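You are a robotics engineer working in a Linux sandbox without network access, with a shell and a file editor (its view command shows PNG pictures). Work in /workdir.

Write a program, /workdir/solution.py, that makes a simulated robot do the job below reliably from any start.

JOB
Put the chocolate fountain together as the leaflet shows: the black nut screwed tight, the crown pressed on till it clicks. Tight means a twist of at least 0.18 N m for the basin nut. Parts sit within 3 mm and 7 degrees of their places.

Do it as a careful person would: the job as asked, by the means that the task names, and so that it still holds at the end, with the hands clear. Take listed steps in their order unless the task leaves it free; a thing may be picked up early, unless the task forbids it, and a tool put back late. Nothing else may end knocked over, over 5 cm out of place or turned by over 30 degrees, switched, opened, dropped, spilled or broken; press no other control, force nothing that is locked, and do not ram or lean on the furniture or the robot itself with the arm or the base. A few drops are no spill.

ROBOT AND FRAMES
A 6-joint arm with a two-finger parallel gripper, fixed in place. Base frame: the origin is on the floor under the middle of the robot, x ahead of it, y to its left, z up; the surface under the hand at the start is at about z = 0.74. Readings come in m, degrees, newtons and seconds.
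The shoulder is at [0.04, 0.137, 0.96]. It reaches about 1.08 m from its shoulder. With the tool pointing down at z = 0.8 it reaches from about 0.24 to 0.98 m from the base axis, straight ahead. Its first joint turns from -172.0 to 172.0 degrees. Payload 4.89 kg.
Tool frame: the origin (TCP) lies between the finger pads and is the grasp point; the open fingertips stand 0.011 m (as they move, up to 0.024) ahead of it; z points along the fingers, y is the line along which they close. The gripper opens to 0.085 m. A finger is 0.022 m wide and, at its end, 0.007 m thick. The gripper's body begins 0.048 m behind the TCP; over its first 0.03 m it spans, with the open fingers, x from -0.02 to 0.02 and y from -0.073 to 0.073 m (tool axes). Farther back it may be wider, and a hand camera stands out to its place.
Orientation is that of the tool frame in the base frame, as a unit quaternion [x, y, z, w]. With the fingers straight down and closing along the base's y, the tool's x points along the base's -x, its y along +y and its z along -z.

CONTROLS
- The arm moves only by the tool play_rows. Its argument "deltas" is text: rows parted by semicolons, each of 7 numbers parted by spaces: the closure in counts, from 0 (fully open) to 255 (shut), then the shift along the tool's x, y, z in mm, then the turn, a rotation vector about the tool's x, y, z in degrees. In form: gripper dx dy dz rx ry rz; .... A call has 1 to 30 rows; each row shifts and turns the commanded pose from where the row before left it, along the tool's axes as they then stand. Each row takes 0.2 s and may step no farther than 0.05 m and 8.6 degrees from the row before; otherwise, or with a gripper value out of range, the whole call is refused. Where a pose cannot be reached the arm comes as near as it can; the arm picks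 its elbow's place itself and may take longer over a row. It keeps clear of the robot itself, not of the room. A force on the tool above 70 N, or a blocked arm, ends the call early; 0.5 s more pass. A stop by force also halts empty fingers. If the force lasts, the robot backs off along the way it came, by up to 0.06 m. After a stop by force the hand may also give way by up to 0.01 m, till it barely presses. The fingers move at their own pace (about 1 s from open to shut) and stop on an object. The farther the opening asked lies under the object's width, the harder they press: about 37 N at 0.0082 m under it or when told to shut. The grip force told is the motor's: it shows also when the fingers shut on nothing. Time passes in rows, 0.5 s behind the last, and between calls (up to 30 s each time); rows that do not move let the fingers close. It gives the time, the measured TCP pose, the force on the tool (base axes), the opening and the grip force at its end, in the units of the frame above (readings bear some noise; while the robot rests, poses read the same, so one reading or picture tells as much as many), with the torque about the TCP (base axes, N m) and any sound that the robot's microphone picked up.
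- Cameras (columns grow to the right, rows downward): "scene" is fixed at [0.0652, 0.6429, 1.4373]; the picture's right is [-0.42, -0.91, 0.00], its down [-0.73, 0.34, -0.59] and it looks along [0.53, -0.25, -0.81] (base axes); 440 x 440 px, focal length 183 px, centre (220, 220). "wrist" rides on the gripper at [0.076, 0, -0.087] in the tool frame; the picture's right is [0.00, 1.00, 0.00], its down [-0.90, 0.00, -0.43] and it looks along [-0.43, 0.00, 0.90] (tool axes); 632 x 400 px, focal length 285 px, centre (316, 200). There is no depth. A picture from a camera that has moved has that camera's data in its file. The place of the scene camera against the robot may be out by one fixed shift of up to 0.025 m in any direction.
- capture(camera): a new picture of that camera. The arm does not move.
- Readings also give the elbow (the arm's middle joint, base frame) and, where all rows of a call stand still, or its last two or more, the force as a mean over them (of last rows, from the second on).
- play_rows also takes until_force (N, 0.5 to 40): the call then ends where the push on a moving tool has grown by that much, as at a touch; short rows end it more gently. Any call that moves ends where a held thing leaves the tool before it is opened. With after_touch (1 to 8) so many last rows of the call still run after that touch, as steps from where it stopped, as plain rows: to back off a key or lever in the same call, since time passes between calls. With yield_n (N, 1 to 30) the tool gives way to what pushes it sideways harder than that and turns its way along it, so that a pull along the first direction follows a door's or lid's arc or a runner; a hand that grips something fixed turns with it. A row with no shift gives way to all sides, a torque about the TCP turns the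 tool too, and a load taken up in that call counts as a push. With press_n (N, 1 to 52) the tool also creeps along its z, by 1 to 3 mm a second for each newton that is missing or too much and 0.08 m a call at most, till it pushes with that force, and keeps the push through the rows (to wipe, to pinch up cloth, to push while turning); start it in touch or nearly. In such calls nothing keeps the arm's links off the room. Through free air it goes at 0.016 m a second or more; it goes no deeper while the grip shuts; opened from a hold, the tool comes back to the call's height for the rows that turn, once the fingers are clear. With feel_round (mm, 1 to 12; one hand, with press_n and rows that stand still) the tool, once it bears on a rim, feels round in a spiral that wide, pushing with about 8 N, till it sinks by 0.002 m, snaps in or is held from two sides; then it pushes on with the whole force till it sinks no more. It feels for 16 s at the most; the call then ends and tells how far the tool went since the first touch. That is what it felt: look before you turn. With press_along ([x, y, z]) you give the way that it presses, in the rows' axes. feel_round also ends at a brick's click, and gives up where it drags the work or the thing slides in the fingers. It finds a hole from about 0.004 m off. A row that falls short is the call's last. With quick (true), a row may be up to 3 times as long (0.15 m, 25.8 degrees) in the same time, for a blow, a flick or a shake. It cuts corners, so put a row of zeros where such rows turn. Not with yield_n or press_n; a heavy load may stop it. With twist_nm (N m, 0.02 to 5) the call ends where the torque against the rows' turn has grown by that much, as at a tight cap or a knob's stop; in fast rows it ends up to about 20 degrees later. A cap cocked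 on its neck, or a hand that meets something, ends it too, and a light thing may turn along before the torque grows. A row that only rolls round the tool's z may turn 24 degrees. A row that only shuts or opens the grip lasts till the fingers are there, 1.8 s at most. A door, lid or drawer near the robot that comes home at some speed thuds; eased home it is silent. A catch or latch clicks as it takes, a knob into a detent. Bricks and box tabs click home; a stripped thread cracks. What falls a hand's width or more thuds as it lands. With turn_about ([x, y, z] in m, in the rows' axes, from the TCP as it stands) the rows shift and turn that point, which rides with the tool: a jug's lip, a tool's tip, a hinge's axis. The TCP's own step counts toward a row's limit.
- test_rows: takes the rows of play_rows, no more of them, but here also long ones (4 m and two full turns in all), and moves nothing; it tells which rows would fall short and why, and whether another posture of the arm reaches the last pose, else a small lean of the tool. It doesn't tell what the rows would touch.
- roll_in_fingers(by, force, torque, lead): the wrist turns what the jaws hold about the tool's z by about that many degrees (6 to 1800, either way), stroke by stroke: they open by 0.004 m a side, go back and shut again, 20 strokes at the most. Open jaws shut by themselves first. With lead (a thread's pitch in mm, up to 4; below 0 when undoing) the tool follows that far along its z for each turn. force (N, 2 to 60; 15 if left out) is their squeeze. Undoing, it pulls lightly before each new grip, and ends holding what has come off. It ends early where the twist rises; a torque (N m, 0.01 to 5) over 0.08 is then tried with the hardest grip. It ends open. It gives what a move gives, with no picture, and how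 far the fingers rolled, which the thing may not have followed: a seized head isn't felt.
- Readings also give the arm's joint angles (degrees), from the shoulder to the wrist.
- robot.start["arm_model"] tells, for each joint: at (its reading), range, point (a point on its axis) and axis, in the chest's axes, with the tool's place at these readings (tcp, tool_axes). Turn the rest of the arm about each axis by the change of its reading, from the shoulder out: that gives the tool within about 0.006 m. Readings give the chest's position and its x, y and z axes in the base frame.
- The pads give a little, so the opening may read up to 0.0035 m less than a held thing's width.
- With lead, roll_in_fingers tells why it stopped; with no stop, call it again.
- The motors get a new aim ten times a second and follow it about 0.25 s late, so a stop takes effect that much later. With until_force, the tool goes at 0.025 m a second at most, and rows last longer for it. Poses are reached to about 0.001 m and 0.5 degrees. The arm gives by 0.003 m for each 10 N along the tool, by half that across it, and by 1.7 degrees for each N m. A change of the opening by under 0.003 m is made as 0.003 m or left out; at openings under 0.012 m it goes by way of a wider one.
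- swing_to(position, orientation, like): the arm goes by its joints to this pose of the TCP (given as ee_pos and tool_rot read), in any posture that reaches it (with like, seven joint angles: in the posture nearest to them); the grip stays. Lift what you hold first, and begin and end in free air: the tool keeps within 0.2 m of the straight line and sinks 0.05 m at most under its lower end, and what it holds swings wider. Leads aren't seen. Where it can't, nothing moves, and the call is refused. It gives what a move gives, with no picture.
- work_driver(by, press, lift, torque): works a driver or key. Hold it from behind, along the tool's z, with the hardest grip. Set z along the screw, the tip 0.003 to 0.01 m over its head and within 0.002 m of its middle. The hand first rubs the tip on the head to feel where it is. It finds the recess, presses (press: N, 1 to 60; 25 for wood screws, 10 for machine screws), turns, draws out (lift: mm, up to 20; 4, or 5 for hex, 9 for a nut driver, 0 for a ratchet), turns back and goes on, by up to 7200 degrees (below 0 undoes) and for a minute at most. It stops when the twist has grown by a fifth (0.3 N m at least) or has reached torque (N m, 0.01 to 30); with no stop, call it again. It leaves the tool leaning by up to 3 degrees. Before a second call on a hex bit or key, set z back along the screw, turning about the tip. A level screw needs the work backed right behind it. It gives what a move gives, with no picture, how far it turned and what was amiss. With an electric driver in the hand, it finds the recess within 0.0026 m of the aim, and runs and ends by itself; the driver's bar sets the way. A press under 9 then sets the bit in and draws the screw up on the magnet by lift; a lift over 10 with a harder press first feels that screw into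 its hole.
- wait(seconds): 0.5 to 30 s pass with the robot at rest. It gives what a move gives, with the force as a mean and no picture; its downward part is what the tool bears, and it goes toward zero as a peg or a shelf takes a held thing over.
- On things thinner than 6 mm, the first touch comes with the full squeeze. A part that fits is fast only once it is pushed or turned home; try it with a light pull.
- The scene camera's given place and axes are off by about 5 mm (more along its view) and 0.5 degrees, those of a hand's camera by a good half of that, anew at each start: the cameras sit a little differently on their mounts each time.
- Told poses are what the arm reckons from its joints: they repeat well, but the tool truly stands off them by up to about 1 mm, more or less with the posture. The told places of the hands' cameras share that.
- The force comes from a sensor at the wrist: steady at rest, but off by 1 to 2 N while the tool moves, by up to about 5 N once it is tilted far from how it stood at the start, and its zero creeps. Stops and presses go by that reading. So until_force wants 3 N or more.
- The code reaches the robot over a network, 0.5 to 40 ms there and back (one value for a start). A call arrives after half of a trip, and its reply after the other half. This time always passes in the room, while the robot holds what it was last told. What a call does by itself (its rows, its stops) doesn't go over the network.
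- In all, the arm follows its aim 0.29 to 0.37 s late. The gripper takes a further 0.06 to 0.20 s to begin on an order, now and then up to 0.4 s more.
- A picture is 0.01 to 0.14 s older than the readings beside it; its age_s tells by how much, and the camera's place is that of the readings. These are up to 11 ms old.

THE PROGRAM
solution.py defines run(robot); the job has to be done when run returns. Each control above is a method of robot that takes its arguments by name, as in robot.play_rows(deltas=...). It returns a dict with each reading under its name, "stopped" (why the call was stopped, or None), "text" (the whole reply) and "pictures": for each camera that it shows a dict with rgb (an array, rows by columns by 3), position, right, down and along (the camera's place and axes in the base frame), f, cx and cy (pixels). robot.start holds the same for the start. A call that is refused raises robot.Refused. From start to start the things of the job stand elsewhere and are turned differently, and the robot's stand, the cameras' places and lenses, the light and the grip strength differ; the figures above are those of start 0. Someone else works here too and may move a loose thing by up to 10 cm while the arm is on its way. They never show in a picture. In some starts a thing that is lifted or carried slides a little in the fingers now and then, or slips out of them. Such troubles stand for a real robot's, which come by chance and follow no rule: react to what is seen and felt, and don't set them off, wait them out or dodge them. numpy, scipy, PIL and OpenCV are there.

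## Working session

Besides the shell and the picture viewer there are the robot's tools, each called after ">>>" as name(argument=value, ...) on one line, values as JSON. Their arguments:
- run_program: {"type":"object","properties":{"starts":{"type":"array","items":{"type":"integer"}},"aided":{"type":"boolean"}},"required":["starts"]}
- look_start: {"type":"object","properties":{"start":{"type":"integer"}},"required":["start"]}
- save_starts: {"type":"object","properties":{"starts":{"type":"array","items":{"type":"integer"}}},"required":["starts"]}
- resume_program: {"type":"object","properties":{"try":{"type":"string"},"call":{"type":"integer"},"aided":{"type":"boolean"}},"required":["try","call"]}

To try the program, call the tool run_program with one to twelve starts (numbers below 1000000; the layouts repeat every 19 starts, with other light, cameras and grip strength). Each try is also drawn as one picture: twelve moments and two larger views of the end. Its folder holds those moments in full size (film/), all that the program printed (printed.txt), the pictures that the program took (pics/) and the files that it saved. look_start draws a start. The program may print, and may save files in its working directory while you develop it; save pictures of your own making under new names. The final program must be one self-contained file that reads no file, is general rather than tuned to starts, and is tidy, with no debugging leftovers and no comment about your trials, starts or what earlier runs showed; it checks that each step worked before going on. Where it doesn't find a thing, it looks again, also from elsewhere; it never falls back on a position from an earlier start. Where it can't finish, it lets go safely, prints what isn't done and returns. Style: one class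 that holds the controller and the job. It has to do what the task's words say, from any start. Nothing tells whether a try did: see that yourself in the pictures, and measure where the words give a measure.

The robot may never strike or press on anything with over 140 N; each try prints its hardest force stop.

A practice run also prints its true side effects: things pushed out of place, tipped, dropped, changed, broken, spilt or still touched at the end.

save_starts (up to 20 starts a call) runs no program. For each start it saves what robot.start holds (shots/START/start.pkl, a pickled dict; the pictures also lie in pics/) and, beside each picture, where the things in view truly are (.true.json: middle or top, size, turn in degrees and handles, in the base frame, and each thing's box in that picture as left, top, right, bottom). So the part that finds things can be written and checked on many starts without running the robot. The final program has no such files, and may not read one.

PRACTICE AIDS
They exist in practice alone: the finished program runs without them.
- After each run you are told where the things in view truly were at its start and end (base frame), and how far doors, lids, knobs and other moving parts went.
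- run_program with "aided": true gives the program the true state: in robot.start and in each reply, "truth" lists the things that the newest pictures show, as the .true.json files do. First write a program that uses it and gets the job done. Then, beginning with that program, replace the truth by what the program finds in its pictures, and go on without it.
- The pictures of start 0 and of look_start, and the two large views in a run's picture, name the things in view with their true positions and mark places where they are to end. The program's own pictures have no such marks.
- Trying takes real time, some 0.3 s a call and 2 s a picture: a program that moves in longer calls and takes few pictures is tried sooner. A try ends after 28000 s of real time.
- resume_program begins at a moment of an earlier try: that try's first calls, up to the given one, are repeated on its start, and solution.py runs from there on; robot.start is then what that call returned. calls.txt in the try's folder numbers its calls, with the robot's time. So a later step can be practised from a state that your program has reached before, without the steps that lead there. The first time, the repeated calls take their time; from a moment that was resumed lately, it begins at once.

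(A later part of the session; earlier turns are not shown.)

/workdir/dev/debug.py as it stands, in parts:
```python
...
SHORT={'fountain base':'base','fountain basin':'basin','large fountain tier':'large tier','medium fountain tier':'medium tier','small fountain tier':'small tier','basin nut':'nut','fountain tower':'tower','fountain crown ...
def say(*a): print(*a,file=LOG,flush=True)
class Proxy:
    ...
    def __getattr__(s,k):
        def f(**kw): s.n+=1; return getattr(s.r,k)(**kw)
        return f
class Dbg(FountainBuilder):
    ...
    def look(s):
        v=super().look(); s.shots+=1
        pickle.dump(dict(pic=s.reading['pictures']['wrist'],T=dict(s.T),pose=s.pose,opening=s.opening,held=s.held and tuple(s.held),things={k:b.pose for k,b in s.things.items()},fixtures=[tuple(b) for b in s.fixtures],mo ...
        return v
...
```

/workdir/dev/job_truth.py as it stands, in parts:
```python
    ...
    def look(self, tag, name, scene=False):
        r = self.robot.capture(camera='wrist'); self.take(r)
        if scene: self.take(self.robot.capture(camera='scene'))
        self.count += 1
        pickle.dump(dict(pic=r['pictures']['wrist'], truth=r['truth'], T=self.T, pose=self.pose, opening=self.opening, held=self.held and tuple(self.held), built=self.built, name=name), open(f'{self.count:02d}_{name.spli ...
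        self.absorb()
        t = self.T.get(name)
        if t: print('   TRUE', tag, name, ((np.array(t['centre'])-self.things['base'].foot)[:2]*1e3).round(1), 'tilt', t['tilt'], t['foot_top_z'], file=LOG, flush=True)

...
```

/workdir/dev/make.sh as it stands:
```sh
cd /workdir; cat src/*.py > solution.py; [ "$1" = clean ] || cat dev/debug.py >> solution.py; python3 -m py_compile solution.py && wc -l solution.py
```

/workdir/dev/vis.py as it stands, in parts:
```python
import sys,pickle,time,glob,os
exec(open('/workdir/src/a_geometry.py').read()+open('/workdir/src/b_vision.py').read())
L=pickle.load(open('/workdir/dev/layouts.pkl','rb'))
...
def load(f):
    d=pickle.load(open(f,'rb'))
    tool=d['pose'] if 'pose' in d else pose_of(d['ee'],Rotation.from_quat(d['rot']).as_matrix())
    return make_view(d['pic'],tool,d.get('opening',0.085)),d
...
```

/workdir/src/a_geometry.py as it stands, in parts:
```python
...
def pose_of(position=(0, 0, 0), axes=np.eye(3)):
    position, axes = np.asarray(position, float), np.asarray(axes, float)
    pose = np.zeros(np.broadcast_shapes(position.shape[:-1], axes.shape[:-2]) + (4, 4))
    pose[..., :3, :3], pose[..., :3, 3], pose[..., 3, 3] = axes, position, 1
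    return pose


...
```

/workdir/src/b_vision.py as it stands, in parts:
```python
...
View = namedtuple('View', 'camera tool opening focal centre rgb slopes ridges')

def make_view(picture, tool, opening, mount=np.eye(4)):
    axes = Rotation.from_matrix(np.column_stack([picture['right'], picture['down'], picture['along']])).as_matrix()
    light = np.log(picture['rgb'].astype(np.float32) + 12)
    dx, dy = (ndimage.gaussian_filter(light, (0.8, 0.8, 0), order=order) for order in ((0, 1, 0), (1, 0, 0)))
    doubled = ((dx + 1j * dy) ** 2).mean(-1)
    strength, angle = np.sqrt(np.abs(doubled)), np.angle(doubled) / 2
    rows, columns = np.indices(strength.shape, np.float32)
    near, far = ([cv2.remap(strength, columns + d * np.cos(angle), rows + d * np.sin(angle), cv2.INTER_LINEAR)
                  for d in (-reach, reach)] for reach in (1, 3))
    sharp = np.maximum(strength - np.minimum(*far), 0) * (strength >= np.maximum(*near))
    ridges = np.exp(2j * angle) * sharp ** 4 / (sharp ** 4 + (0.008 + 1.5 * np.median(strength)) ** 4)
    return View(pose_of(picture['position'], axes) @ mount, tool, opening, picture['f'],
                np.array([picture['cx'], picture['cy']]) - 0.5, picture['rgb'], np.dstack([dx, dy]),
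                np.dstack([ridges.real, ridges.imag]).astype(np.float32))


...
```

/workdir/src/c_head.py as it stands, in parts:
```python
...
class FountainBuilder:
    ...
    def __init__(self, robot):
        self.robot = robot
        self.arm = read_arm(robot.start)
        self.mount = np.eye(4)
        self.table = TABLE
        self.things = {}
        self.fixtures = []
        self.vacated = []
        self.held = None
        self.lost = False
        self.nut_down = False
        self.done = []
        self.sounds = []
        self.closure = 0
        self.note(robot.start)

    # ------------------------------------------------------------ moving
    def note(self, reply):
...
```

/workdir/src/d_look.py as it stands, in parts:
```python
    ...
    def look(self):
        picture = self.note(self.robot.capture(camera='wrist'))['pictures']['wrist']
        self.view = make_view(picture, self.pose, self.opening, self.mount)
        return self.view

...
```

>>> run_program(starts=[0,5], aided=true)

```text
start 0: the program crashed; ended at 2 s after 2 calls; force stops 0; side effects: none; picture: runs/014_start0/film.png
truly, at the start (base frame, m): fountain base middle [0.492, 0.537, 0.788], turned -12.0 degrees; fountain basin middle [0.223, 0.529, 0.761], turned -45.0 degrees; fountain tower middle [0.386, 0.692, 0.819], turned 11.0 degrees; white auger middle [0.809, 0.721, 0.835], turned -95.0 degrees; large fountain tier middle [0.766, 0.495, 0.761], turned 36.0 degrees; medium fountain tier middle [0.689, 0.673, 0.758], turned -81.0 degrees; small fountain tier middle [0.542, 0.691, 0.756], turned 176.0 degrees; basin nut middle [0.813, 0.632, 0.746], turned -145.0 degrees; fountain crown middle [0.182, 0.787, 0.756], turned -41.0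 degrees
truly, at the end (base frame, m): fountain base middle [0.492, 0.537, 0.788], turned -12.0 degrees; fountain basin middle [0.223, 0.529, 0.761], turned -45.0 degrees; fountain tower middle [0.386, 0.692, 0.819], turned 11.0 degrees; white auger middle [0.809, 0.721, 0.835], turned -95.0 degrees; large fountain tier middle [0.766, 0.495, 0.761], turned 36.0 degrees; medium fountain tier middle [0.689, 0.673, 0.758], turned -81.0 degrees; small fountain tier middle [0.542, 0.691, 0.756], turned 176.0 degrees; basin nut middle [0.813, 0.632, 0.746], turned -145.0 degrees; fountain crown middle [0.182, 0.787, 0.756], turned -41.0 degrees
Traceback (most recent call last):
  File "solution.py", line 1350, in run
    try: b.build()
         ~~~~~~~^^
  File "solution.py", line 1273, in build
    self.survey()
    ~~~~~~~~~~~^^
  File "solution.py", line 1327, in f
    try: r=getattr(FountainBuilder,name)(s,*a,**k)
           ~~~~~~~~~~~~~~~~~~~~~~~~~~~~~^^^^^^^^^^
  File "solution.py", line 961, in survey
    view = self.look_down(0.5, ahead + swept)
  File "solution.py", line 926, in look_down
    return self.look()
           ~~~~~~~~~^^
  File "solution.py", line 1314, in look
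    v=super().look(); s.shots+=1
  File "solution.py", line 920, in look
    picture = self.note(self.robot.capture(camera='wrist'))['pictures']['wrist']
              ~~~~~~~~~^^^^^^^^^^^^^^^^^^^^^^^^^^^^^^^^^^^^
  File "solution.py", line 1312, in note
    return super().note(r)
           ~~~~~~~~~~~~^^^
  File "solution.py", line 740, in note
    self.pose = pose_of(reply['ee_pos'], Rotation.from_quat(reply['tool_rot']).as_matrix())
                        ~~~~~^^^^^^^^^^
KeyError: 'ee_pos'

start 5: the program crashed; ended at 4 s after 2 calls; force stops 0; side effects: none; picture: runs/014_start5/film.png
truly, at the start (base frame, m): fountain base middle [0.383, 0.553, 0.788], turned 1.0 degrees; fountain basin middle [0.134, 0.558, 0.761], turned -120.0 degrees; fountain tower middle [0.052, 0.796, 0.819], turned -43.0 degrees; white auger middle [0.592, 0.679, 0.835], turned -70.0 degrees; large fountain tier middle [0.576, 0.471, 0.761], turned -4.0 degrees; medium fountain tier middle [0.473, 0.708, 0.758], turned -86.0 degrees; small fountain tier middle [0.326, 0.717, 0.756], turned -96.0 degrees; basin nut middle [0.686, 0.726, 0.746], turned -64.0 degrees; fountain crown middle [0.14, 0.728, 0.756], turned -86.0 degrees; pink box left lid wing middle [-0.189, 0.487, 0.741], turned to 0.0 degrees (shut 90.0, open 0.0); pink box lid middle [-0.192, 0.39, 0.741], turned to 0.0 degrees (shut 90.0, open 0.0); pink box lid flap middle [-0.09, 0.39, 0.741], turned to 0.0 degrees (shut 90.0, open 0.0); pink box left back ear middle [-0.3, 0.497, 0.741], turned to 0.0 degrees (shut 90.0, open 0.0); pink box back wall middle [-0.299, 0.39, 0.741], turned to -0.0 degrees (shut 90.0, open 0.0); pink box right lid wing middle [-0.189, 0.293, 0.741], turned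 to 0.0 degrees (shut 90.0, open 0.0); pink box right back ear middle [-0.3, 0.283, 0.741], turned to 0.0 degrees (shut 90.0, open 0.0)
truly, at the end (base frame, m): fountain base middle [0.383, 0.553, 0.788], turned 1.0 degrees; fountain basin middle [0.134, 0.558, 0.761], turned -120.0 degrees; fountain tower middle [0.052, 0.796, 0.819], turned -43.0 degrees; white auger middle [0.592, 0.679, 0.835], turned -70.0 degrees; large fountain tier middle [0.576, 0.471, 0.761], turned -4.0 degrees; medium fountain tier middle [0.473, 0.708, 0.758], turned -86.0 degrees; small fountain tier middle [0.326, 0.717, 0.756], turned -96.0 degrees; basin nut middle [0.686, 0.726, 0.746], turned -64.0 degrees; fountain crown middle [0.14, 0.728, 0.756], turned -86.0 degrees; pink box left lid wing middle [-0.189, 0.487, 0.741], turned to 0.0 degrees (shut 90.0, open 0.0); pink box lid middle [-0.192, 0.39, 0.741], turned to 0.0 degrees (shut 90.0, open 0.0); pink box lid flap middle [-0.09, 0.39, 0.741], turned to 0.0 degrees (shut 90.0, open 0.0); pink box left back ear middle [-0.3, 0.497, 0.741], turned to 0.0 degrees (shut 90.0, open 0.0); pink box back wall middle [-0.299, 0.39, 0.741], turned to -0.0 degrees (shut 90.0, open 0.0); pink box right lid wing middle [-0.189, 0.293, 0.741], turned to 0.0 degrees (shut 90.0, open 0.0); pink box right back ear middle [-0.3, 0.283, 0.741], turned to 0.0 degrees (shut 90.0, open 0.0)
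truly, parts that move: pink box left lid wing turns from 90 (shut) to 0 (open) degrees: 0 at the start, 0 to 0 on the way, 0 at the end; pink box lid turns from 90 (shut) to 0 (open) degrees: 0 at the start, 0 to 0 on the way, 0 at the end; pink box lid flap turns from 90 (shut) to 0 (open) degrees: 0 at the start, 0 to 0 on the way, 0 at the end; pink box left back ear turns from 90 (shut) to 0 (open) degrees: 0 at the start, 0 to 0 on the way, 0 at the end; pink box back wall turns from 90 (shut) to 0 (open) degrees: -0 at the start, -0 to -0 on the way, -0 at the end; pink box right lid wing turns from 90 (shut) to 0 (open) degrees: 0 at the start, 0 to 0 on the way, 0 at the end; pink box right back ear turns from 90 (shut) to 0 (open) degrees: 0 at the start, 0 to 0 on the way, 0 at the end
Traceback (most recent call last):
  File "solution.py", line 1350, in run
    try: b.build()
         ~~~~~~~^^
  File "solution.py", line 1273, in build
    self.survey()
    ~~~~~~~~~~~^^
  File "solution.py", line 1327, in f
    try: r=getattr(FountainBuilder,name)(s,*a,**k)
           ~~~~~~~~~~~~~~~~~~~~~~~~~~~~~^^^^^^^^^^
  File "solution.py", line 961, in survey
    view = self.look_down(0.5, ahead + swept)
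  File "solution.py", line 926, in look_down
    return self.look()
           ~~~~~~~~~^^
  File "solution.py", line 1314, in look
    v=super().look(); s.shots+=1
  File "solution.py", line 920, in look
    picture = self.note(self.robot.capture(camera='wrist'))['pictures']['wrist']
              ~~~~~~~~~^^^^^^^^^^^^^^^^^^^^^^^^^^^^^^^^^^^^
  File "solution.py", line 1312, in note
    return super().note(r)
           ~~~~~~~~~~~~^^^
  File "solution.py", line 740, in note
    self.pose = pose_of(reply['ee_pos'], Rotation.from_quat(reply['tool_rot']).as_matrix())
                        ~~~~~^^^^^^^^^^
KeyError: 'ee_pos'
```

```bash
cd /workdir; python3 - <<'E'
p='src/b_vision.py'; s=open(p).read()
s=s.replace('''def make_view(picture, tool, opening, mount=np.eye(4)):
    axes = Rotation.from_matrix(np.column_stack([picture['right'], picture['down'], picture['along']])).as_matrix()
''','''def told_camera(picture):
    axes = np.column_stack([picture['right'], picture['down'], picture['along']])
    return pose_of(picture['position'], Rotation.from_matrix(axes).as_matrix())


def make_view(picture, tool, opening, mount=np.eye(4)):
''').replace("View(pose_of(picture['position'], axes) @ mount,","View(told_camera(picture) @ mount,")
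open(p,'w').write(s)
p='src/c_head.py'; s=open(p).read()
s=s.replace("""        self.note(robot.start)
""","""        self.view = None
        self.note(robot.start)
        self.tool_in_camera = np.linalg.inv(told_camera(robot.start['pictures']['wrist'])) @ self.pose
""")
open(p,'w').write(s)
p='src/d_look.py'; s=open(p).read()
s=s.replace("""        picture = self.note(self.robot.capture(camera='wrist'))['pictures']['wrist']
""","""        picture = self.robot.capture(camera='wrist')['pictures']['wrist']
        self.pose = told_camera(picture) @ self.tool_in_camera
""")
open(p,'w').write(s)
p='dev/debug.py'; s=open(p).read()
s=s.replace("def f(**kw): s.n+=1; return getattr(s.r,k)(**kw)","def f(**kw): s.n+=1; s.last=getattr(s.r,k)(**kw); return s.last")
s=s.replace("""        v=super().look(); s.shots+=1
""","""        old=s.pose; v=super().look(); s.shots+=1; r=s.robot.last
        if np.abs(old-s.pose)[:3,3].max()>3e-4: say('   (pose drift',((s.pose-old)[:3,3]*1e3).round(1),')')
        for t in r.get('truth') or []:
            if t['name'] in SHORT: s.T[SHORT[t['name']]]=t
""").replace("pic=s.reading['pictures']","pic=r['pictures']")
open(p,'w').write(s)
E
bash dev/make.sh; python3 - <<'E'
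import pickle,glob,numpy as np
from scipy.spatial.transform import Rotation as R
d=pickle.load(open('/workdir/shots/5/start.pkl','rb')); p=d['pictures']['wrist']; print(d['ee_pos'],d['tool_rot'],p['position'],p['right'],p['down'],p['along'])
for f in sorted(glob.glob('/workdir/runs/013_start5/[0-9]*.pkl'))[:12]:
    d=pickle.load(open(f,'rb')); p=d['pic']; T=d['pose']; print((T[:3,:3].T@(p['position']-T[:3,3])*1e3).round(2),(T[:3,:3].T@p['along']).round(4))
E
```

```text
1362 solution.py
[-0.168, 0.4664, 1.0946] [0.0, 1.0, 0.0, 0.0] [-0.2432  0.4667  1.1817] [5.e-04 1.e+00 2.e-03] [ 0.903  -0.0014  0.4296] [ 0.4296  0.0015 -0.903 ]
[ 75.46  -0.45 -87.21] [-0.4306  0.001   0.9025]
[ 75.6   -0.54 -87.04] [-0.4307  0.0019  0.9026]
[ 75.22  -0.37 -86.91] [-0.4316  0.0025  0.9021]
[ 75.09  -0.12 -87.2 ] [-0.4303  0.0017  0.9026]
[ 75.29  -0.53 -86.79] [-0.4308  0.0024  0.9024]
[ 75.22   0.15 -86.82] [-0.4308  0.0018  0.9025]
[ 75.51  -0.56 -86.46] [-0.4317  0.0011  0.9021]
[ 75.48  -0.79 -86.86] [-0.4303  0.0016  0.9027]
[ 75.2   -0.67 -86.84] [-0.4314  0.0018  0.9021]
[ 75.45  -0.78 -86.88] [-0.4301  0.0035  0.9028]
[ 75.65  -0.32 -86.54] [-4.310e-01  3.000e-04  9.023e-01]
[ 75.29  -0.67 -86.57] [-4.318e-01  4.000e-04  9.020e-01]
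```

>>> run_program(starts=[0,4], aided=true)

```text
start 0: the program ran to its end; ended at 137 s after 65 calls; force stops 0; side effects: none; picture: runs/015_start0/film.png
truly, at the start (base frame, m): fountain base middle [0.492, 0.537, 0.788], turned -12.0 degrees; fountain basin middle [0.223, 0.529, 0.761], turned -45.0 degrees; fountain tower middle [0.386, 0.692, 0.819], turned 11.0 degrees; white auger middle [0.809, 0.721, 0.835], turned -95.0 degrees; large fountain tier middle [0.766, 0.495, 0.761], turned 36.0 degrees; medium fountain tier middle [0.689, 0.673, 0.758], turned -81.0 degrees; small fountain tier middle [0.542, 0.691, 0.756], turned 176.0 degrees; basin nut middle [0.813, 0.632, 0.746], turned -145.0 degrees; fountain crown middle [0.182, 0.787, 0.756], turned -41.0 degrees
truly, at the end (base frame, m): fountain base middle [0.492, 0.537, 0.788], turned -12.0 degrees; fountain basin middle [0.493, 0.54, 0.836], turned -60.0 degrees; fountain tower middle [0.386, 0.692, 0.819], turned 11.0 degrees; white auger middle [0.809, 0.721, 0.835], turned -95.0 degrees; large fountain tier middle [0.766, 0.495, 0.761], turned 36.0 degrees; medium fountain tier middle [0.689, 0.673, 0.758], turned -81.0 degrees; small fountain tier middle [0.542, 0.691, 0.756], turned 176.0 degrees; basin nut middle [0.804, 0.613, 0.746], turned -131.0 degrees; fountain crown middle [0.182, 0.787, 0.756], turned -41.0 degrees
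truly, parts that move: pink box lid flap turns from 90 (shut) to 0 (open) degrees: 0 at the start, 0 to 0 on the way, 0 at the end; pink box left lid wing turns from 90 (shut) to 0 (open) degrees: 0 at the start, 0 to 0 on the way, 0 at the end; pink box lid turns from 90 (shut) to 0 (open) degrees: 0 at the start, 0 to 0 on the way, 0 at the end; pink box right lid wing turns from 90 (shut) to 0 (open) degrees: 0 at the start, 0 to 0 on the way, 0 at the end; pink box left back ear turns from 90 (shut) to 0 (open) degrees: 0 at the start, 0 to 0 on the way, 0 at the end; pink box back wall turns from 90 (shut) to 0 (open) degrees: -0 at the start, -0 to -0 on the way, -0 at the end
The basin is in place.
Trouble: the nut slipped out of the fingers.
Trouble: no free way for the arm.
Trouble: no free way for the arm.
Trouble: no free way for the arm.
Trouble: no free way for the arm.
Trouble: no free way for the arm.
Giving up: the nut would not go on. Not done: nut, tower, auger, large tier, medium tier, small tier, crown.

start 4: the program ran to its end; ended at 157 s after 90 calls; force stops 0; side effects: fount nut is still touched; picture: runs/015_start4/film.png
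truly, at the start (base frame, m): fountain base middle [0.542, 0.44, 0.788], turned 137.0 degrees; fountain basin middle [0.294, 0.413, 0.761], turned -41.0 degrees; fountain tower middle [0.318, 0.678, 0.819], turned 151.0 degrees; white auger middle [0.786, 0.736, 0.835], turned -86.0 degrees; large fountain tier middle [0.815, 0.591, 0.761], turned -103.0 degrees; medium fountain tier middle [0.626, 0.631, 0.758], turned -89.0 degrees; small fountain tier middle [0.458, 0.66, 0.756], turned 23.0 degrees; basin nut middle [0.685, 0.507, 0.746], turned -163.0 degrees; fountain crown middle [0.192, 0.725, 0.756], turned -173.0 degrees
truly, at the end (base frame, m): fountain base middle [0.542, 0.44, 0.788], turned 137.0 degrees; fountain basin middle [0.54, 0.437, 0.836], turned -65.0 degrees; fountain tower middle [0.318, 0.678, 0.819], turned 151.0 degrees; white auger middle [0.786, 0.736, 0.835], turned -86.0 degrees; large fountain tier middle [0.815, 0.591, 0.761], turned -103.0 degrees; medium fountain tier middle [0.626, 0.631, 0.758], turned -89.0 degrees; small fountain tier middle [0.458, 0.66, 0.756], turned 23.0 degrees; basin nut middle [0.539, 0.436, 0.857], turned 52.0 degrees; fountain crown middle [0.192, 0.725, 0.756], turned -173.0 degrees; auger stand middle [0.786, 0.736, 0.773], turned 4.0 degrees
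truly, parts that move: pink box lid flap turns from 90 (shut) to 0 (open) degrees: 0 at the start, 0 to 0 on the way, 0 at the end; pink box left lid wing turns from 90 (shut) to 0 (open) degrees: 0 at the start, 0 to 0 on the way, 0 at the end; pink box lid turns from 90 (shut) to 0 (open) degrees: 0 at the start, 0 to 0 on the way, 0 at the end; pink box right lid wing turns from 90 (shut) to 0 (open) degrees: 0 at the start, 0 to 0 on the way, 0 at the end; pink box left back ear turns from 90 (shut) to 0 (open) degrees: 0 at the start, 0 to 0 on the way, 0 at the end; pink box back wall turns from 90 (shut) to 0 (open) degrees: -0 at the start, -0 to -0 on the way, -0 at the end; pink box right back ear turns from 90 (shut) to 0 (open) degrees: 0 at the start, 0 to 0 on the way, 0 at the end
The basin is in place.
Trouble: no place to set the nut down.
Trouble: no place to set the nut down.
Trouble: no place to set the nut down.
Trouble: no place to set the nut down.
Trouble: no place to set the nut down.
Trouble: no place to set the nut down.
Giving up: the nut would not go on. Not done: nut, tower, auger, large tier, medium tier, small tier, crown.
The hand stays where it is: no place to set the nut down.
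```

```bash
cd /workdir; cat runs/015_start0/log.txt; head -70 runs/015_start4/log.txt
```

```text
   (pose drift [ 0.5 -0.1 -0. ] )
   (pose drift [1.1 0.4 0.1] )
   (pose drift [0.8 0.3 0. ] )
   (pose drift [ 0.6 -0.   0.2] )
   (pose drift [ 0.5  0.1 -0.1] )
   (pose drift [0.8 0.1 0. ] )
   (pose drift [ 0.9  0.4 -0. ] )
   (pose drift [-0.6  0.7 -0.2] )
   (pose drift [0.5 0.3 0.1] )
   (pose drift [ 1.   1.7 -0.1] )
survey p10 mount [ 0.8 -0.6  1.4] table 0.7416 fixtures 3 bas[0.1 0.9 2.3] bas[-0.3  0.7  2.1] lar[0.9 0.9 1.6] tow[-0.4  1.6  1.3] med[0.6 1.7 2. ] sta[0.7 1.9 1.7] cro[0.1 0.7 1.7] sma[0.5 1.7 2.2] nut[0.4 0.8 2.1] aug[0.7 1.9 1.3] (25.1s)
install basin c20 t36
  pick basin c20 t36
    choose_grasp lean -0 
   (pose drift [ 0.7  0.4 -0.2] )
    whereabouts p11 basin there 0.80/388 err[0.  0.9 1.9]  
   (pose drift [0.7 0.2 0.1] )
    whereabouts p12 basin there 0.78/386 err[0.1 0.8 2. ]  
    whereabouts p13 basin there 0.82/324 err[-0.1  0.5  2. ]  
  put_on basin c31 t75
   (pose drift [ 0.4  0.2 -0.1] )
    whereabouts p14 base there 0.78/277 err[0.  0.8 2.4] | held rel[-1.4 81.7 39.3] err[-0.3  0.7  1.7] tilt 2/2 
   (pose drift [ 0.3 -0.1  0.1] )
    whereabouts p15 base there 0.59/79 err[0.2 0.7 2.2] | held rel[-0.1  0.2 37.7] err[-0.3  0.7  1.9] tilt 0/0 
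    lower basin c35 t82
        ! c37 stopped in row 11: the force on the tool changed by as much as was ask  F [0.4, -0.1, -1.3] Tz 0.02 gap 0.006
      whereabouts p16 base there 0.71/118 err[-0.   0.6  2.1] | held rel[0.1 1.  0.6] err[-0.2  1.3  1.7] tilt 1/1 
     -> True
   -> True
   (pose drift [ 0.2 -0.3 -0.1] )
    whereabouts p17 base there 0.75/446 err[0.4 1.  2. ]  
  measure_seat basin True 0.76/367 lost False err[0. 1. 2.] tilt 0/0 
install nut c42 t92
  pick nut c42 t92
    choose_grasp lean 20 
   (pose drift [0.7 0.3 0. ] )
    whereabouts p18 nut there 0.75/134 err[-0.3 -0.   2. ]  
   (pose drift [ 0.9  0.1 -0.2] )
    whereabouts p19 nut there 0.76/134 err[-0.5 -0.2  2. ]  
   (pose drift [ 0.8  0.1 -0.2] )
      locate large tier False  
    whereabouts p20 nut there 0.79/159 err[-0.4 -0.2  1.9]  
  put_on nut c53 t108
      ! c54 stopped in row 4: the held thing left the tool; the commanded pose is   F [0.0, 0.3, 0.6] Tz -0.03 gap 0.0
    EXC put_on RuntimeError('the nut slipped out of the fingers')
  find_lost nut c54 t110
    search nut c56 t113
      EXC search RuntimeError('no free way for the arm')
    EXC find_lost RuntimeError('no free way for the arm')
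  find_lost nut c56 t113
    search nut c58 t118
      EXC search RuntimeError('no free way for the arm')
    EXC find_lost RuntimeError('no free way for the arm')
  find_lost nut c58 t118
    search nut c60 t122
      EXC search RuntimeError('no free way for the arm')
    EXC find_lost RuntimeError('no free way for the arm')
  find_lost nut c60 t122
    search nut c62 t126
      EXC search RuntimeError('no free way for the arm')
    EXC find_lost RuntimeError('no free way for the arm')
  find_lost nut c62 t126
    search nut c64 t131
      EXC search RuntimeError('no free way for the arm')
    EXC find_lost RuntimeError('no free way for the arm')
  EXC install RuntimeError('the nut would not go on')
withdraw c64 t131
END c65 t137 ['basin']
   (pose drift [-0.9  0.1  0.2] )
   (pose drift [-1.4 -0.2  0.1] )
   (pose drift [-1.3  0.3 -0. ] )
   (pose drift [-0.6  0.1  0.1] )
   (pose drift [-0.7  0.   0.3] )
   (pose drift [-1.   0.1  0.1] )
   (pose drift [-1.7 -0.1  0.1] )
   (pose drift [ 0.5 -1.1  0.1] )
   (pose drift [-1.   0.5 -0.1] )
   (pose drift [-2.1 -1.6  0.1] )
survey p10 mount [1.5 1.7 0.8] table 0.7400 fixtures 4 bas[-0.6 -1.1  0.7] bas[-0.6 -1.9  0.4] lar[-1.  -0.9 -0.2] tow[-1.  -1.6 -0.4] med[-0.9 -1.6  0.3] sta[-1.2 -1.6 -0. ] cro[-0.7 -1.2  0. ] sma[-1.3 -1.3  0.4] nut[-1.4 -1.3  0.4] aug[-1.2 -1.6 -0.4] (29.3s)
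install basin c20 t35
  pick basin c20 t35
    choose_grasp lean -0 
   (pose drift [-1.   0.   0.2] )
    whereabouts p11 basin there 0.87/377 err[-0.7 -1.9  0.6]  
   (pose drift [-1.3  0.3 -0.1] )
    whereabouts p12 basin there 0.87/380 err[-0.7 -1.8  0.5]  
   (pose drift [-1.5 -0.1 -0.3] )
    whereabouts p13 basin there 0.84/312 err[-0.8 -1.8  0.4]  
  put_on basin c31 t78
   (pose drift [-0.8  0.1 -0.2] )
    whereabouts p14 base there 0.79/291 err[-0.4 -0.8  1.6] | held rel[ 78.3 -41.3  33.5] err[-0.9 -1.5  0.1] tilt 1/1 
   (pose drift [-0.7  0.  -0. ] )
    whereabouts p15 base there 0.62/96 err[ 0.1 -1.3 -0.3] | held rel[-0.4  0.9 39.5] err[-1.3 -1.5  0.2] tilt 0/0 
    lower basin c35 t86
        ! c37 stopped in row 12: the force on the tool changed by as much as was ask  F [0.6, 0.3, 0.3] Tz -0.02 gap 0.0046
   (pose drift [-0.6 -0.   0.1] )
      whereabouts p16 base there 0.73/122 err[-0.4 -1.2  0.5] | held rel[-1.1 -1.  -0.4] err[-1.4 -1.2 -0.9] tilt 1/1 
     -> True
   -> True
   (pose drift [-0.7  0.3 -0.3] )
    whereabouts p17 base there 0.79/453 err[-1.1 -1.8  0.4]  
  measure_seat basin True 0.85/366 lost False err[-1.2 -1.   0.4] tilt 0/0 
install nut c42 t95
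  pick nut c42 t95
    choose_grasp lean -0 
   (pose drift [-2.  -1.9 -0. ] )
    whereabouts p18 nut there 0.73/123 err[-1.2 -1.   0.6]  
   (pose drift [-1.9 -2.2  0. ] )
    whereabouts p19 nut there 0.66/124 err[-1.2 -1.2  0.6]  
   (pose drift [-1.4 -1.9  0.2] )
    whereabouts p20 nut there 0.70/157 err[-1.  -1.   0.7]  
  put_on nut c53 t114
   (pose drift [-0.5  0.2 -0. ] )
      measure_grip 0.39 
    whereabouts p21 base there 0.81/479 err[-0.8 -1.8  0.4] | held rel[-6.8 -2.8 30.3] err[-6.4 -0.1  3.4] tilt 13/0 
   (pose drift [-0.6  0.2  0.2] )
      measure_grip 0.40 
    whereabouts p22 base there 0.85/528 err[-1.  -1.9  0.5] | held rel[-0.4 -0.2 28.7] err[-6.5 -0.3  3. ] tilt 1/13 
    lower nut c57 t121
        ! c59 stopped in row 3: the force on the tool changed by as much as was aske  F [0.0, -0.2, 1.8] Tz 0.03 gap 0.0336
   (pose drift [-0.5  0.2  0.4] )
        measure_grip 0.40 
      whereabouts p23 base there 0.80/528 err[-1.1 -2.   0.6] | held rel[-1.8 -2.2 17.6] err[-8.9 -1.4  4.9] tilt 12/3 
        ! c62 stopped in row 4: the force on the tool changed by as much as was aske  F [-0.4, -0.2, -0.5] Tz 0.03 gap 0.0336
   (pose drift [-0.7  0.5  0.3] )
        locate large tier False  
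      whereabouts p24 base there 0.80/558 err[-1.2 -1.8  0.3] | held rel[-2.9 -2.9 21.4] err[-11.9  -4.7   6.5] tilt 3/5 
        ! c65 stopped in row 3: the force on the tool changed by as much as was aske  F [-0.5, -0.2, -0.2] Tz 0.02 gap 0.0336
   (pose drift [-0.7  0.1  0.3] )
      whereabouts p25 base there 0.79/587 err[-0.9 -1.9  0.6] | held rel[-1.7 -1.6 20.5] err[-10.9  -4.3   5.9] tilt 8/4 
        ! c69 stopped in row 4: the force on the tool changed by as much as was aske  F [-0.8, 0.3, 0.4] Tz 0.0 gap 0.0336
   (pose drift [-0.7  0.2  0.6] )
      whereabouts p26 base there 0.79/646 err[-1.  -1.8  0.7] | held rel[-0.7 -1.3 16.5] err[-11.6  -4.7   3.8] tilt 12/10 
     -> False
   (pose drift [-0.8  0.3  0.7] )
    whereabouts p27 base there 0.80/738 err[-1.1 -2.   0.6] | held rel[ 0.4  0.5 28.9] err[-10.7  -4.6   1.4] tilt 1/3 
   (pose drift [-0.9  0.1  0.6] )
    whereabouts p28 base there 0.79/744 err[-1.1 -2.1  0.6] | held rel[11.   5.3 25.8] err[-0.2  0.   0.3] tilt 1/3 
```

```bash
cd /workdir && wc -l src/*.py dev/*.py && cat src/a_geometry.py
```

```text
   310 src/a_geometry.py
   398 src/b_vision.py
   106 src/c_head.py
   107 src/c_plan.py
   175 src/d_look.py
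   205 src/e_job.py
    61 dev/debug.py
    15 dev/ex1.py
    32 dev/ex2.py
    28 dev/ex3.py
    30 dev/ex4.py
    14 dev/ex5.py
    26 dev/ex6.py
    15 dev/ex7.py
    27 dev/ex8.py
    32 dev/feas.py
    34 dev/fit.py
    27 dev/fit1.py
    37 dev/fit2.py
    37 dev/fit3.py
    26 dev/helix.py
    42 dev/helix2.py
   107 dev/job_truth.py
    23 dev/layouts.py
     1 dev/layouts_literal.py
    18 dev/leaf.py
   103 dev/lib.py
    13 dev/mont.py
     7 dev/ovs.py
    70 dev/shape.py
    18 dev/sheet.py
    11 dev/t1.py
    17 dev/t2.py
     9 dev/t3.py
    24 dev/t4.py
    17 dev/t5.py
    28 dev/t6.py
    14 dev/t7.py
    37 dev/t8.py
    28 dev/vis.py
  2329 total
"""Puts the chocolate fountain together: basin, nut, tower, auger, three tiers, crown.

All parts are bodies of revolution. Their outlines serve both to find them in the wrist camera's
pictures and to keep the arm clear of them. Lengths are in m unless they stand beside MM.
"""
import math
from collections import namedtuple
from functools import lru_cache

import cv2
import numpy as np
from scipy import ndimage, optimize
from scipy.spatial.transform import Rotation

MM = 1e-3
UP = np.array([0.0, 0.0, 1.0])
FINGERS_DOWN = np.diag([1.0, -1.0, -1.0])
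FULL_OPENING = 0.085
TABLE = 0.74

# Half sections as (radius, height above the foot), in mm.
OUTLINES = {
    'base': [(0, 0), (70, 0), (69.5, 55), (56, 72), (54, 74.5), (12, 75), (12, 95), (10.5, 97.3), (7.3, 97.3),
             (4.3, 94), (4.3, 79), (0, 79)],
    'knob': [(60, 10), (79, 10), (79, 45), (60, 45)],
    'basin': [(12.8, 0), (52, 0), (68, 11), (78, 24), (82, 34), (84.4, 43.3), (80.3, 43.3), (78, 34), (74, 24),
              (65, 13), (50, 3.3), (12.8, 3.3)],
    'nut': [(12.6, 0), (16.5, 0), (16.8, 11), (16, 13), (12.6, 13)],
    'tower': [(21.5, 0), (24.5, 0), (24.5, 52), (21.5, 55), (21.5, 88), (18.5, 91), (18.5, 121), (15.5, 124),
              (15.5, 156.5), (12.6, 157.3), (12.6, 20), (21.5, 16)],
    'auger': [(0, 0), (4, 0), (4.5, 20), (11.3, 20), (11.3, 150), (4.5, 150), (4.5, 158), (6.6, 161), (6.6, 177.3),
              (0, 177.3)],
    'stand': [(0, 0), (45, 0), (45, 66), (0, 66)],
    'large tier': [(61, 0), (64, 0), (55, 10), (42, 19), (26, 26), (25.2, 42), (22.1, 42), (22.1, 23.5), (41, 16),
                   (53, 8)],
    'medium tier': [(47, 0), (50, 0), (43, 9), (34, 16), (23, 21), (22.2, 37), (19.1, 37), (19.1, 18.4), (33, 13),
                    (41, 7)],
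    'small tier': [(35, 0), (38, 0), (33, 8), (27, 14), (20, 17.5), (19.2, 33.4), (16.1, 33.4), (16.1, 15), (26, 11),
                   (31, 6)],
    'crown': [(16, 0), (19.3, 0), (19.3, 10), (28, 19), (28, 32.2), (26.1, 32.2), (26, 21), (18.4, 13.2), (9.4, 13.2),
              (9.4, 10.5), (16, 10.5)],
}

# width: across the grip; tips: the fingertips' height above the part's foot; seat: the foot's height
# above the table when the part is in place; entry: the same when it first meets the fountain.
Step = namedtuple('Step', 'width tips seat entry')
STEPS = {
    'basin': Step(7 * MM, 27 * MM, 75 * MM, 97 * MM),
    'nut': Step(34 * MM, 2.5 * MM, 84 * MM, 97 * MM),
    'tower': Step(31 * MM, 130 * MM, 78 * MM, 97 * MM),
    'auger': Step(13 * MM, 163 * MM, 79 * MM, 236 * MM),
    'large tier': Step(50 * MM, 27.5 * MM, 108 * MM, 257 * MM),
    'medium tier': Step(44 * MM, 23.5 * MM, 149 * MM, 257 * MM),
    'small tier': Step(38 * MM, 20 * MM, 186 * MM, 257 * MM),
    'crown': Step(56 * MM, 18 * MM, 225.5 * MM, 257 * MM),
}
NUT_HOME, NUT_PITCH, NUT_TWIST = 78 * MM, 2, 0.24
AUGER_FOOT = 6 * MM
STAND_WIDTH, STAND_HEIGHT = 64 * MM, 66 * MM
BOARD_WIDTH, BOARD_LENGTH, BOARD_LEAN = 0.42, 0.305, math.radians(30)

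# A body's frame has its origin in the middle of its foot and its z along its axis.
Body = namedtuple('Body', 'name pose')
Grasp = namedtuple('Grasp', 'pose cost')
Arm = namedtuple('Arm', 'shoulder upper fore offset wrist hand limits')


# ---------------------------------------------------------------- poses

def unit(v):
    return v / np.maximum(np.linalg.norm(v, axis=-1, keepdims=True), 1e-12)


def wrap(angle):
    return (angle + np.pi) % (2 * np.pi) - np.pi


def level(angle):
    """The level unit vector with this heading."""
    angle = np.asarray(angle, float)
    return np.stack([np.cos(angle), np.sin(angle), np.zeros_like(angle)], -1)


def turn(rotvec):
    return Rotation.from_rotvec(rotvec).as_matrix()


def pose_of(position=(0, 0, 0), axes=np.eye(3)):
    position, axes = np.asarray(position, float), np.asarray(axes, float)
    pose = np.zeros(np.broadcast_shapes(position.shape[:-1], axes.shape[:-2]) + (4, 4))
    pose[..., :3, :3], pose[..., :3, 3], pose[..., 3, 3] = axes, position, 1
    return pose


def shifted(pose, by):
    return pose_of(pose[..., :3, 3] + by, pose[..., :3, :3])


def carried(pose, points):
    return points @ np.swapaxes(pose[..., :3, :3], -1, -2) + pose[..., None, :3, 3]


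def swing(source, target):
    """The rotation vector of the shortest turn from one direction to another."""
    normal = np.cross(source, target)
    return unit(normal) * math.atan2(np.linalg.norm(normal), source @ target)


def nudge(twist):
    """The pose for a small shift and turn."""
    twist = np.asarray(twist, float)
    return pose_of(twist[..., :3], turn(twist[..., 3:]))


def foot_of(body):
    return body.pose[:3, 3]


def moved(body, by):
    return Body(body.name, by @ body.pose)


def apart(a, b):
    """The level distance between two bodies' feet."""
    return math.hypot(*(foot_of(a) - foot_of(b))[:2])


def tilt_of(body):
    return math.degrees(math.acos(np.clip(body.pose[2, 2], -1, 1)))


# ---------------------------------------------------------------- shapes

FIELD_CELL, FIELD_BORDER = 0.25 * MM, 40 * MM


@lru_cache(None)
def size_of(name):
    """Greatest radius and height."""
    return tuple(np.max(OUTLINES[name], axis=0) * MM)


@lru_cache(None)
def distance_field(name):
    radius, height = size_of(name)
    solid = np.zeros((int((height + 2 * FIELD_BORDER) / FIELD_CELL), int((radius + FIELD_BORDER) / FIELD_CELL)),
                     np.uint8)
    corners = (np.array(OUTLINES[name]) * MM + [0, FIELD_BORDER]) / FIELD_CELL
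    cv2.fillPoly(solid, [np.round(corners).astype(np.int32)], 1)
    outside, inside = (cv2.distanceTransform(mask, cv2.DIST_L2, 5) for mask in (1 - solid, solid))
    return (outside - inside) * FIELD_CELL


def distance_to(body, points):
    """Signed distance from the points to the body's surface."""
    offset = points - foot_of(body)
    if body.name == 'leaflet':
        return distance_to_board(offset @ body.pose[:3, :3])
    if body.name == 'wall':
        return -offset @ body.pose[:3, 1]
    if body.name == 'stand':
        gaps = np.abs(offset @ body.pose[:3, :3] - STAND_HEIGHT / 2 * UP) - np.array([STAND_WIDTH, STAND_WIDTH, STAND_HEIGHT]) / 2
        return np.linalg.norm(np.maximum(gaps, 0), axis=-1) + np.minimum(gaps.max(-1), 0)
    field = distance_field(body.name)
    height = offset @ body.pose[:3, 2]
    column = np.sqrt(np.maximum(np.einsum('...i,...i', offset, offset) - height ** 2, 0)) / FIELD_CELL
    row = (height + FIELD_BORDER) / FIELD_CELL
    near_row, near_column = np.clip(row, 0, field.shape[0] - 1), np.minimum(column, field.shape[1] - 1)
    beyond = np.hypot(row - near_row, column - near_column) * FIELD_CELL
    return field[(near_row + 0.5).astype(int), (near_column + 0.5).astype(int)] + 0.7 * beyond


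def distance_to_board(points):
    """The leaflet's board leans back from its foot line; the room under it counts as taken."""
    side, back, height = np.moveaxis(points, -1, 0)
    gaps = np.array([np.max([height * math.sin(BOARD_LEAN) - back * math.cos(BOARD_LEAN), back - 0.2,
                             height - BOARD_LENGTH * math.cos(BOARD_LEAN)], axis=0), np.abs(side) - BOARD_WIDTH / 2])
    return np.hypot(*np.maximum(gaps, 0)) + np.minimum(gaps.max(0), 0)


def along_polygon(corners, spacing):
    corners = np.asarray(corners, float)
    return np.concatenate([np.linspace(a, b, int(np.linalg.norm(b - a) / spacing) + 1, endpoint=False)
                           for a, b in zip(corners, np.roll(corners, -1, axis=0))])


@lru_cache(None)
def skin_of(name):
    """Points on the outside of a part, in its own frame."""
    hull = cv2.convexHull(np.array(OUTLINES[name] + [(0, 0)], np.float32))[:, 0]
    section = along_polygon(hull, 30) * MM
    angles = np.linspace(0, 2 * np.pi, 24 if size_of(name)[0] > 0.03 else 8, endpoint=False)
    return (section[:, None, :1] * level(angles) + section[:, None, 1:] * UP).reshape(-1, 3)


# ---------------------------------------------------------------- hand and arm

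def fingertip(opening):
    """How far the fingertips stand ahead of the TCP."""
    return math.sqrt(0.0575 ** 2 - (opening / 2 - 0.0055) ** 2) - 0.033


def finger_slabs(opening):
    """One finger's links as (half thickness, outline in the tool's y and z), in mm; the pad comes first."""
    y, z = opening / 2 / MM, fingertip(opening) / MM
    return [(11, [(y, z), (y + 7.5, z), (y + 10, z - 22), (y + 10, z - 38), (y, z - 38)]),
            (14, [(y + 2, z - 34), (y + 12, z - 22), (y + 32, z - 46), (y + 32, z - 56), (y + 2, z - 50)]),
            (20, [(0, -50), (y + 1, z - 40), (y + 14, z - 42), (y + 32, z - 50), (73, -68), (73, -92), (0, -95)])]


@lru_cache(None)
def hand_points(opening):
    """Points on the hand in the tool frame, and which of them belong to the fingers' ends."""
    points, ends = [], []
    for index, (half, outline) in enumerate(finger_slabs(opening)):
        edge = [(x, side * y, z) for y, z in along_polygon(outline, 13) for side in (-1, 1) for x in (-half, 0, half)]
        points += edge
        ends += [index < 2] * len(edge)
    camera = [(x, y, z) for x, z in along_polygon([(54, -80), (92, -80), (102, -100), (90, -130), (40, -130)], 16)
              for y in (-25, -8, 8, 25)]
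    housing = [(40 * math.cos(a), 40 * math.sin(a), z) for a in np.arange(16) * np.pi / 8 for z in (-76, -95, -115)]
    points += camera + housing
    ends += [False] * len(camera + housing)
    return np.array(points) * MM, np.array(ends)


def read_arm(start):
    model = start['arm_model']
    point, axis = np.array(model['point']), np.array(model['axis'])

    def across(vector, normal):
        return np.linalg.norm(vector - normal * (vector @ normal))

    limits = np.array(model['range'])[[0, 1, 3, 4, 5, 6]] + [[5, -5], [5, -5], [12, -12], [8, -8], [0, 0], [8, -8]]
    limits[4] = 25, 155
    return Arm(np.array(start['chest position']) + point[0], across(point[3] - point[1], axis[1]),
               across(point[4] - point[3], axis[1]), (point[5] - point[0]) @ axis[1],
               across(point[6] - point[5], axis[6]), (np.array(model['tcp']) - point[5]) @ axis[6],
               np.radians(limits))


LINK_RADIUS = 0.052


def solve_arm(arm, poses):
    """Joint angles (nan out of reach) for tool poses, elbow up, and the centres of balls that cover the links."""
    x, y, z = (poses[..., :3, i] for i in range(3))
    wrist = poses[..., :3, 3] - arm.hand * z - arm.shoulder
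    with np.errstate(invalid='ignore'):
        pan = np.arctan2(wrist[..., 1], wrist[..., 0]) - np.arcsin(arm.offset / np.hypot(wrist[..., 0], wrist[..., 1]))
        out, left = level(pan), level(pan + np.pi / 2)
        pitch = np.arctan2((z * out).sum(-1), -z[..., 2])
        link = out * np.cos(pitch)[..., None] + UP * np.sin(pitch)[..., None]
        bend = wrist - arm.wrist * link
        reach, rise = (bend * out).sum(-1), bend[..., 2]
        elbow = np.arccos((reach ** 2 + rise ** 2 - arm.upper ** 2 - arm.fore ** 2) / (2 * arm.upper * arm.fore))
    lift = np.arctan2(reach, rise) - np.arctan2(arm.fore * np.sin(elbow), arm.upper + arm.fore * np.cos(elbow))
    joints = np.stack([pan, lift, elbow, lift + elbow + pitch, np.arccos(np.clip((z * left).sum(-1), -1, 1)),
                       np.arctan2((y * link).sum(-1), -(x * link).sum(-1))], -1)
    knee = arm.upper * (out * np.sin(lift)[..., None] + UP * np.cos(lift)[..., None])
    chain = [(knee, bend - arm.offset * left, 9), (bend - arm.offset * left, bend + 0.015 * left, 5),
             (bend - 0.015 * link, wrist + 0.015 * link, 4), (wrist - 0.015 * z, wrist + (arm.hand - 0.15) * z, 4)]
    balls = np.stack([a + (b - a) * t for a, b, count in chain for t in np.linspace(0, 1, count)], -2)
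    return joints, balls + arm.shoulder


def polar_state(arm, pose):
    """A pose as radius and bearing round the arm's axis, height, the hand's heading and its lean."""
    offset = pose[:3, 3] - arm.shoulder
    bearing = math.atan2(offset[1], offset[0])
    lean = swing(-UP, pose[:3, 2])
    ahead = turn(-lean) @ pose[:3, 0]
    heading = math.atan2(ahead[1], ahead[0])
    joints = np.nan_to_num(solve_arm(arm, pose)[0])
    by_joints = wrap(joints[0] - bearing) - joints[5]
    relative = by_joints + wrap(heading - bearing - np.pi - by_joints)
    return np.array([math.hypot(*offset[:2]), bearing, pose[2, 3], relative, *(turn(-heading * UP) @ lean)[:2]])


def polar_poses(arm, states):
    radius, bearing, height, relative = states[:, :4].T
    position = arm.shoulder * [1, 1, 0] + radius[:, None] * level(bearing) + height[:, None] * UP
    lean = np.column_stack([states[:, 4:], np.zeros(len(states))])
    return pose_of(position, turn((bearing + np.pi + relative)[:, None] * UP) @ turn(lean) @ FINGERS_DOWN)


def span(a, b):
    """About how far the hand's points travel between two polar states."""
    change = b - a
    return max(np.linalg.norm(change[:3] * [1, max(a[0], b[0]), 1]),
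               0.2 * (abs(change[3] + change[1]) + np.linalg.norm(change[4:])))


def grasps_for(name):
    """The tool's poses in the frame of an upright part. The hand leans about its closing line."""
    step = STEPS[name]
    tip = fingertip(step.width)
    if name == 'basin':
        grasps = []
        for side in (-1, 1):
            axes = turn([-side * math.radians(9), 0, 0]) @ FINGERS_DOWN
            grasps.append(Grasp(pose_of([0, side * 78.5 * MM, step.tips] - tip * axes[:, 2], axes), 0))
        return grasps
    grasps = []
    for lean in (0, 10, 20, 30, 38, 45, 52, 60, -10, -20, -30, -45, -62):
        axes = turn([0, math.radians(lean), 0]) @ FINGERS_DOWN
        position = -axes @ [np.clip(lean / 45, -1, 1) * 7 * MM, 0, tip]
        position[2] = step.tips - (axes @ [np.sign(lean) * 11 * MM, 0, tip])[2]
        grasps.append(Grasp(pose_of(position, axes), abs(lean) / (45 if lean > 0 else 30)))
    return grasps
```

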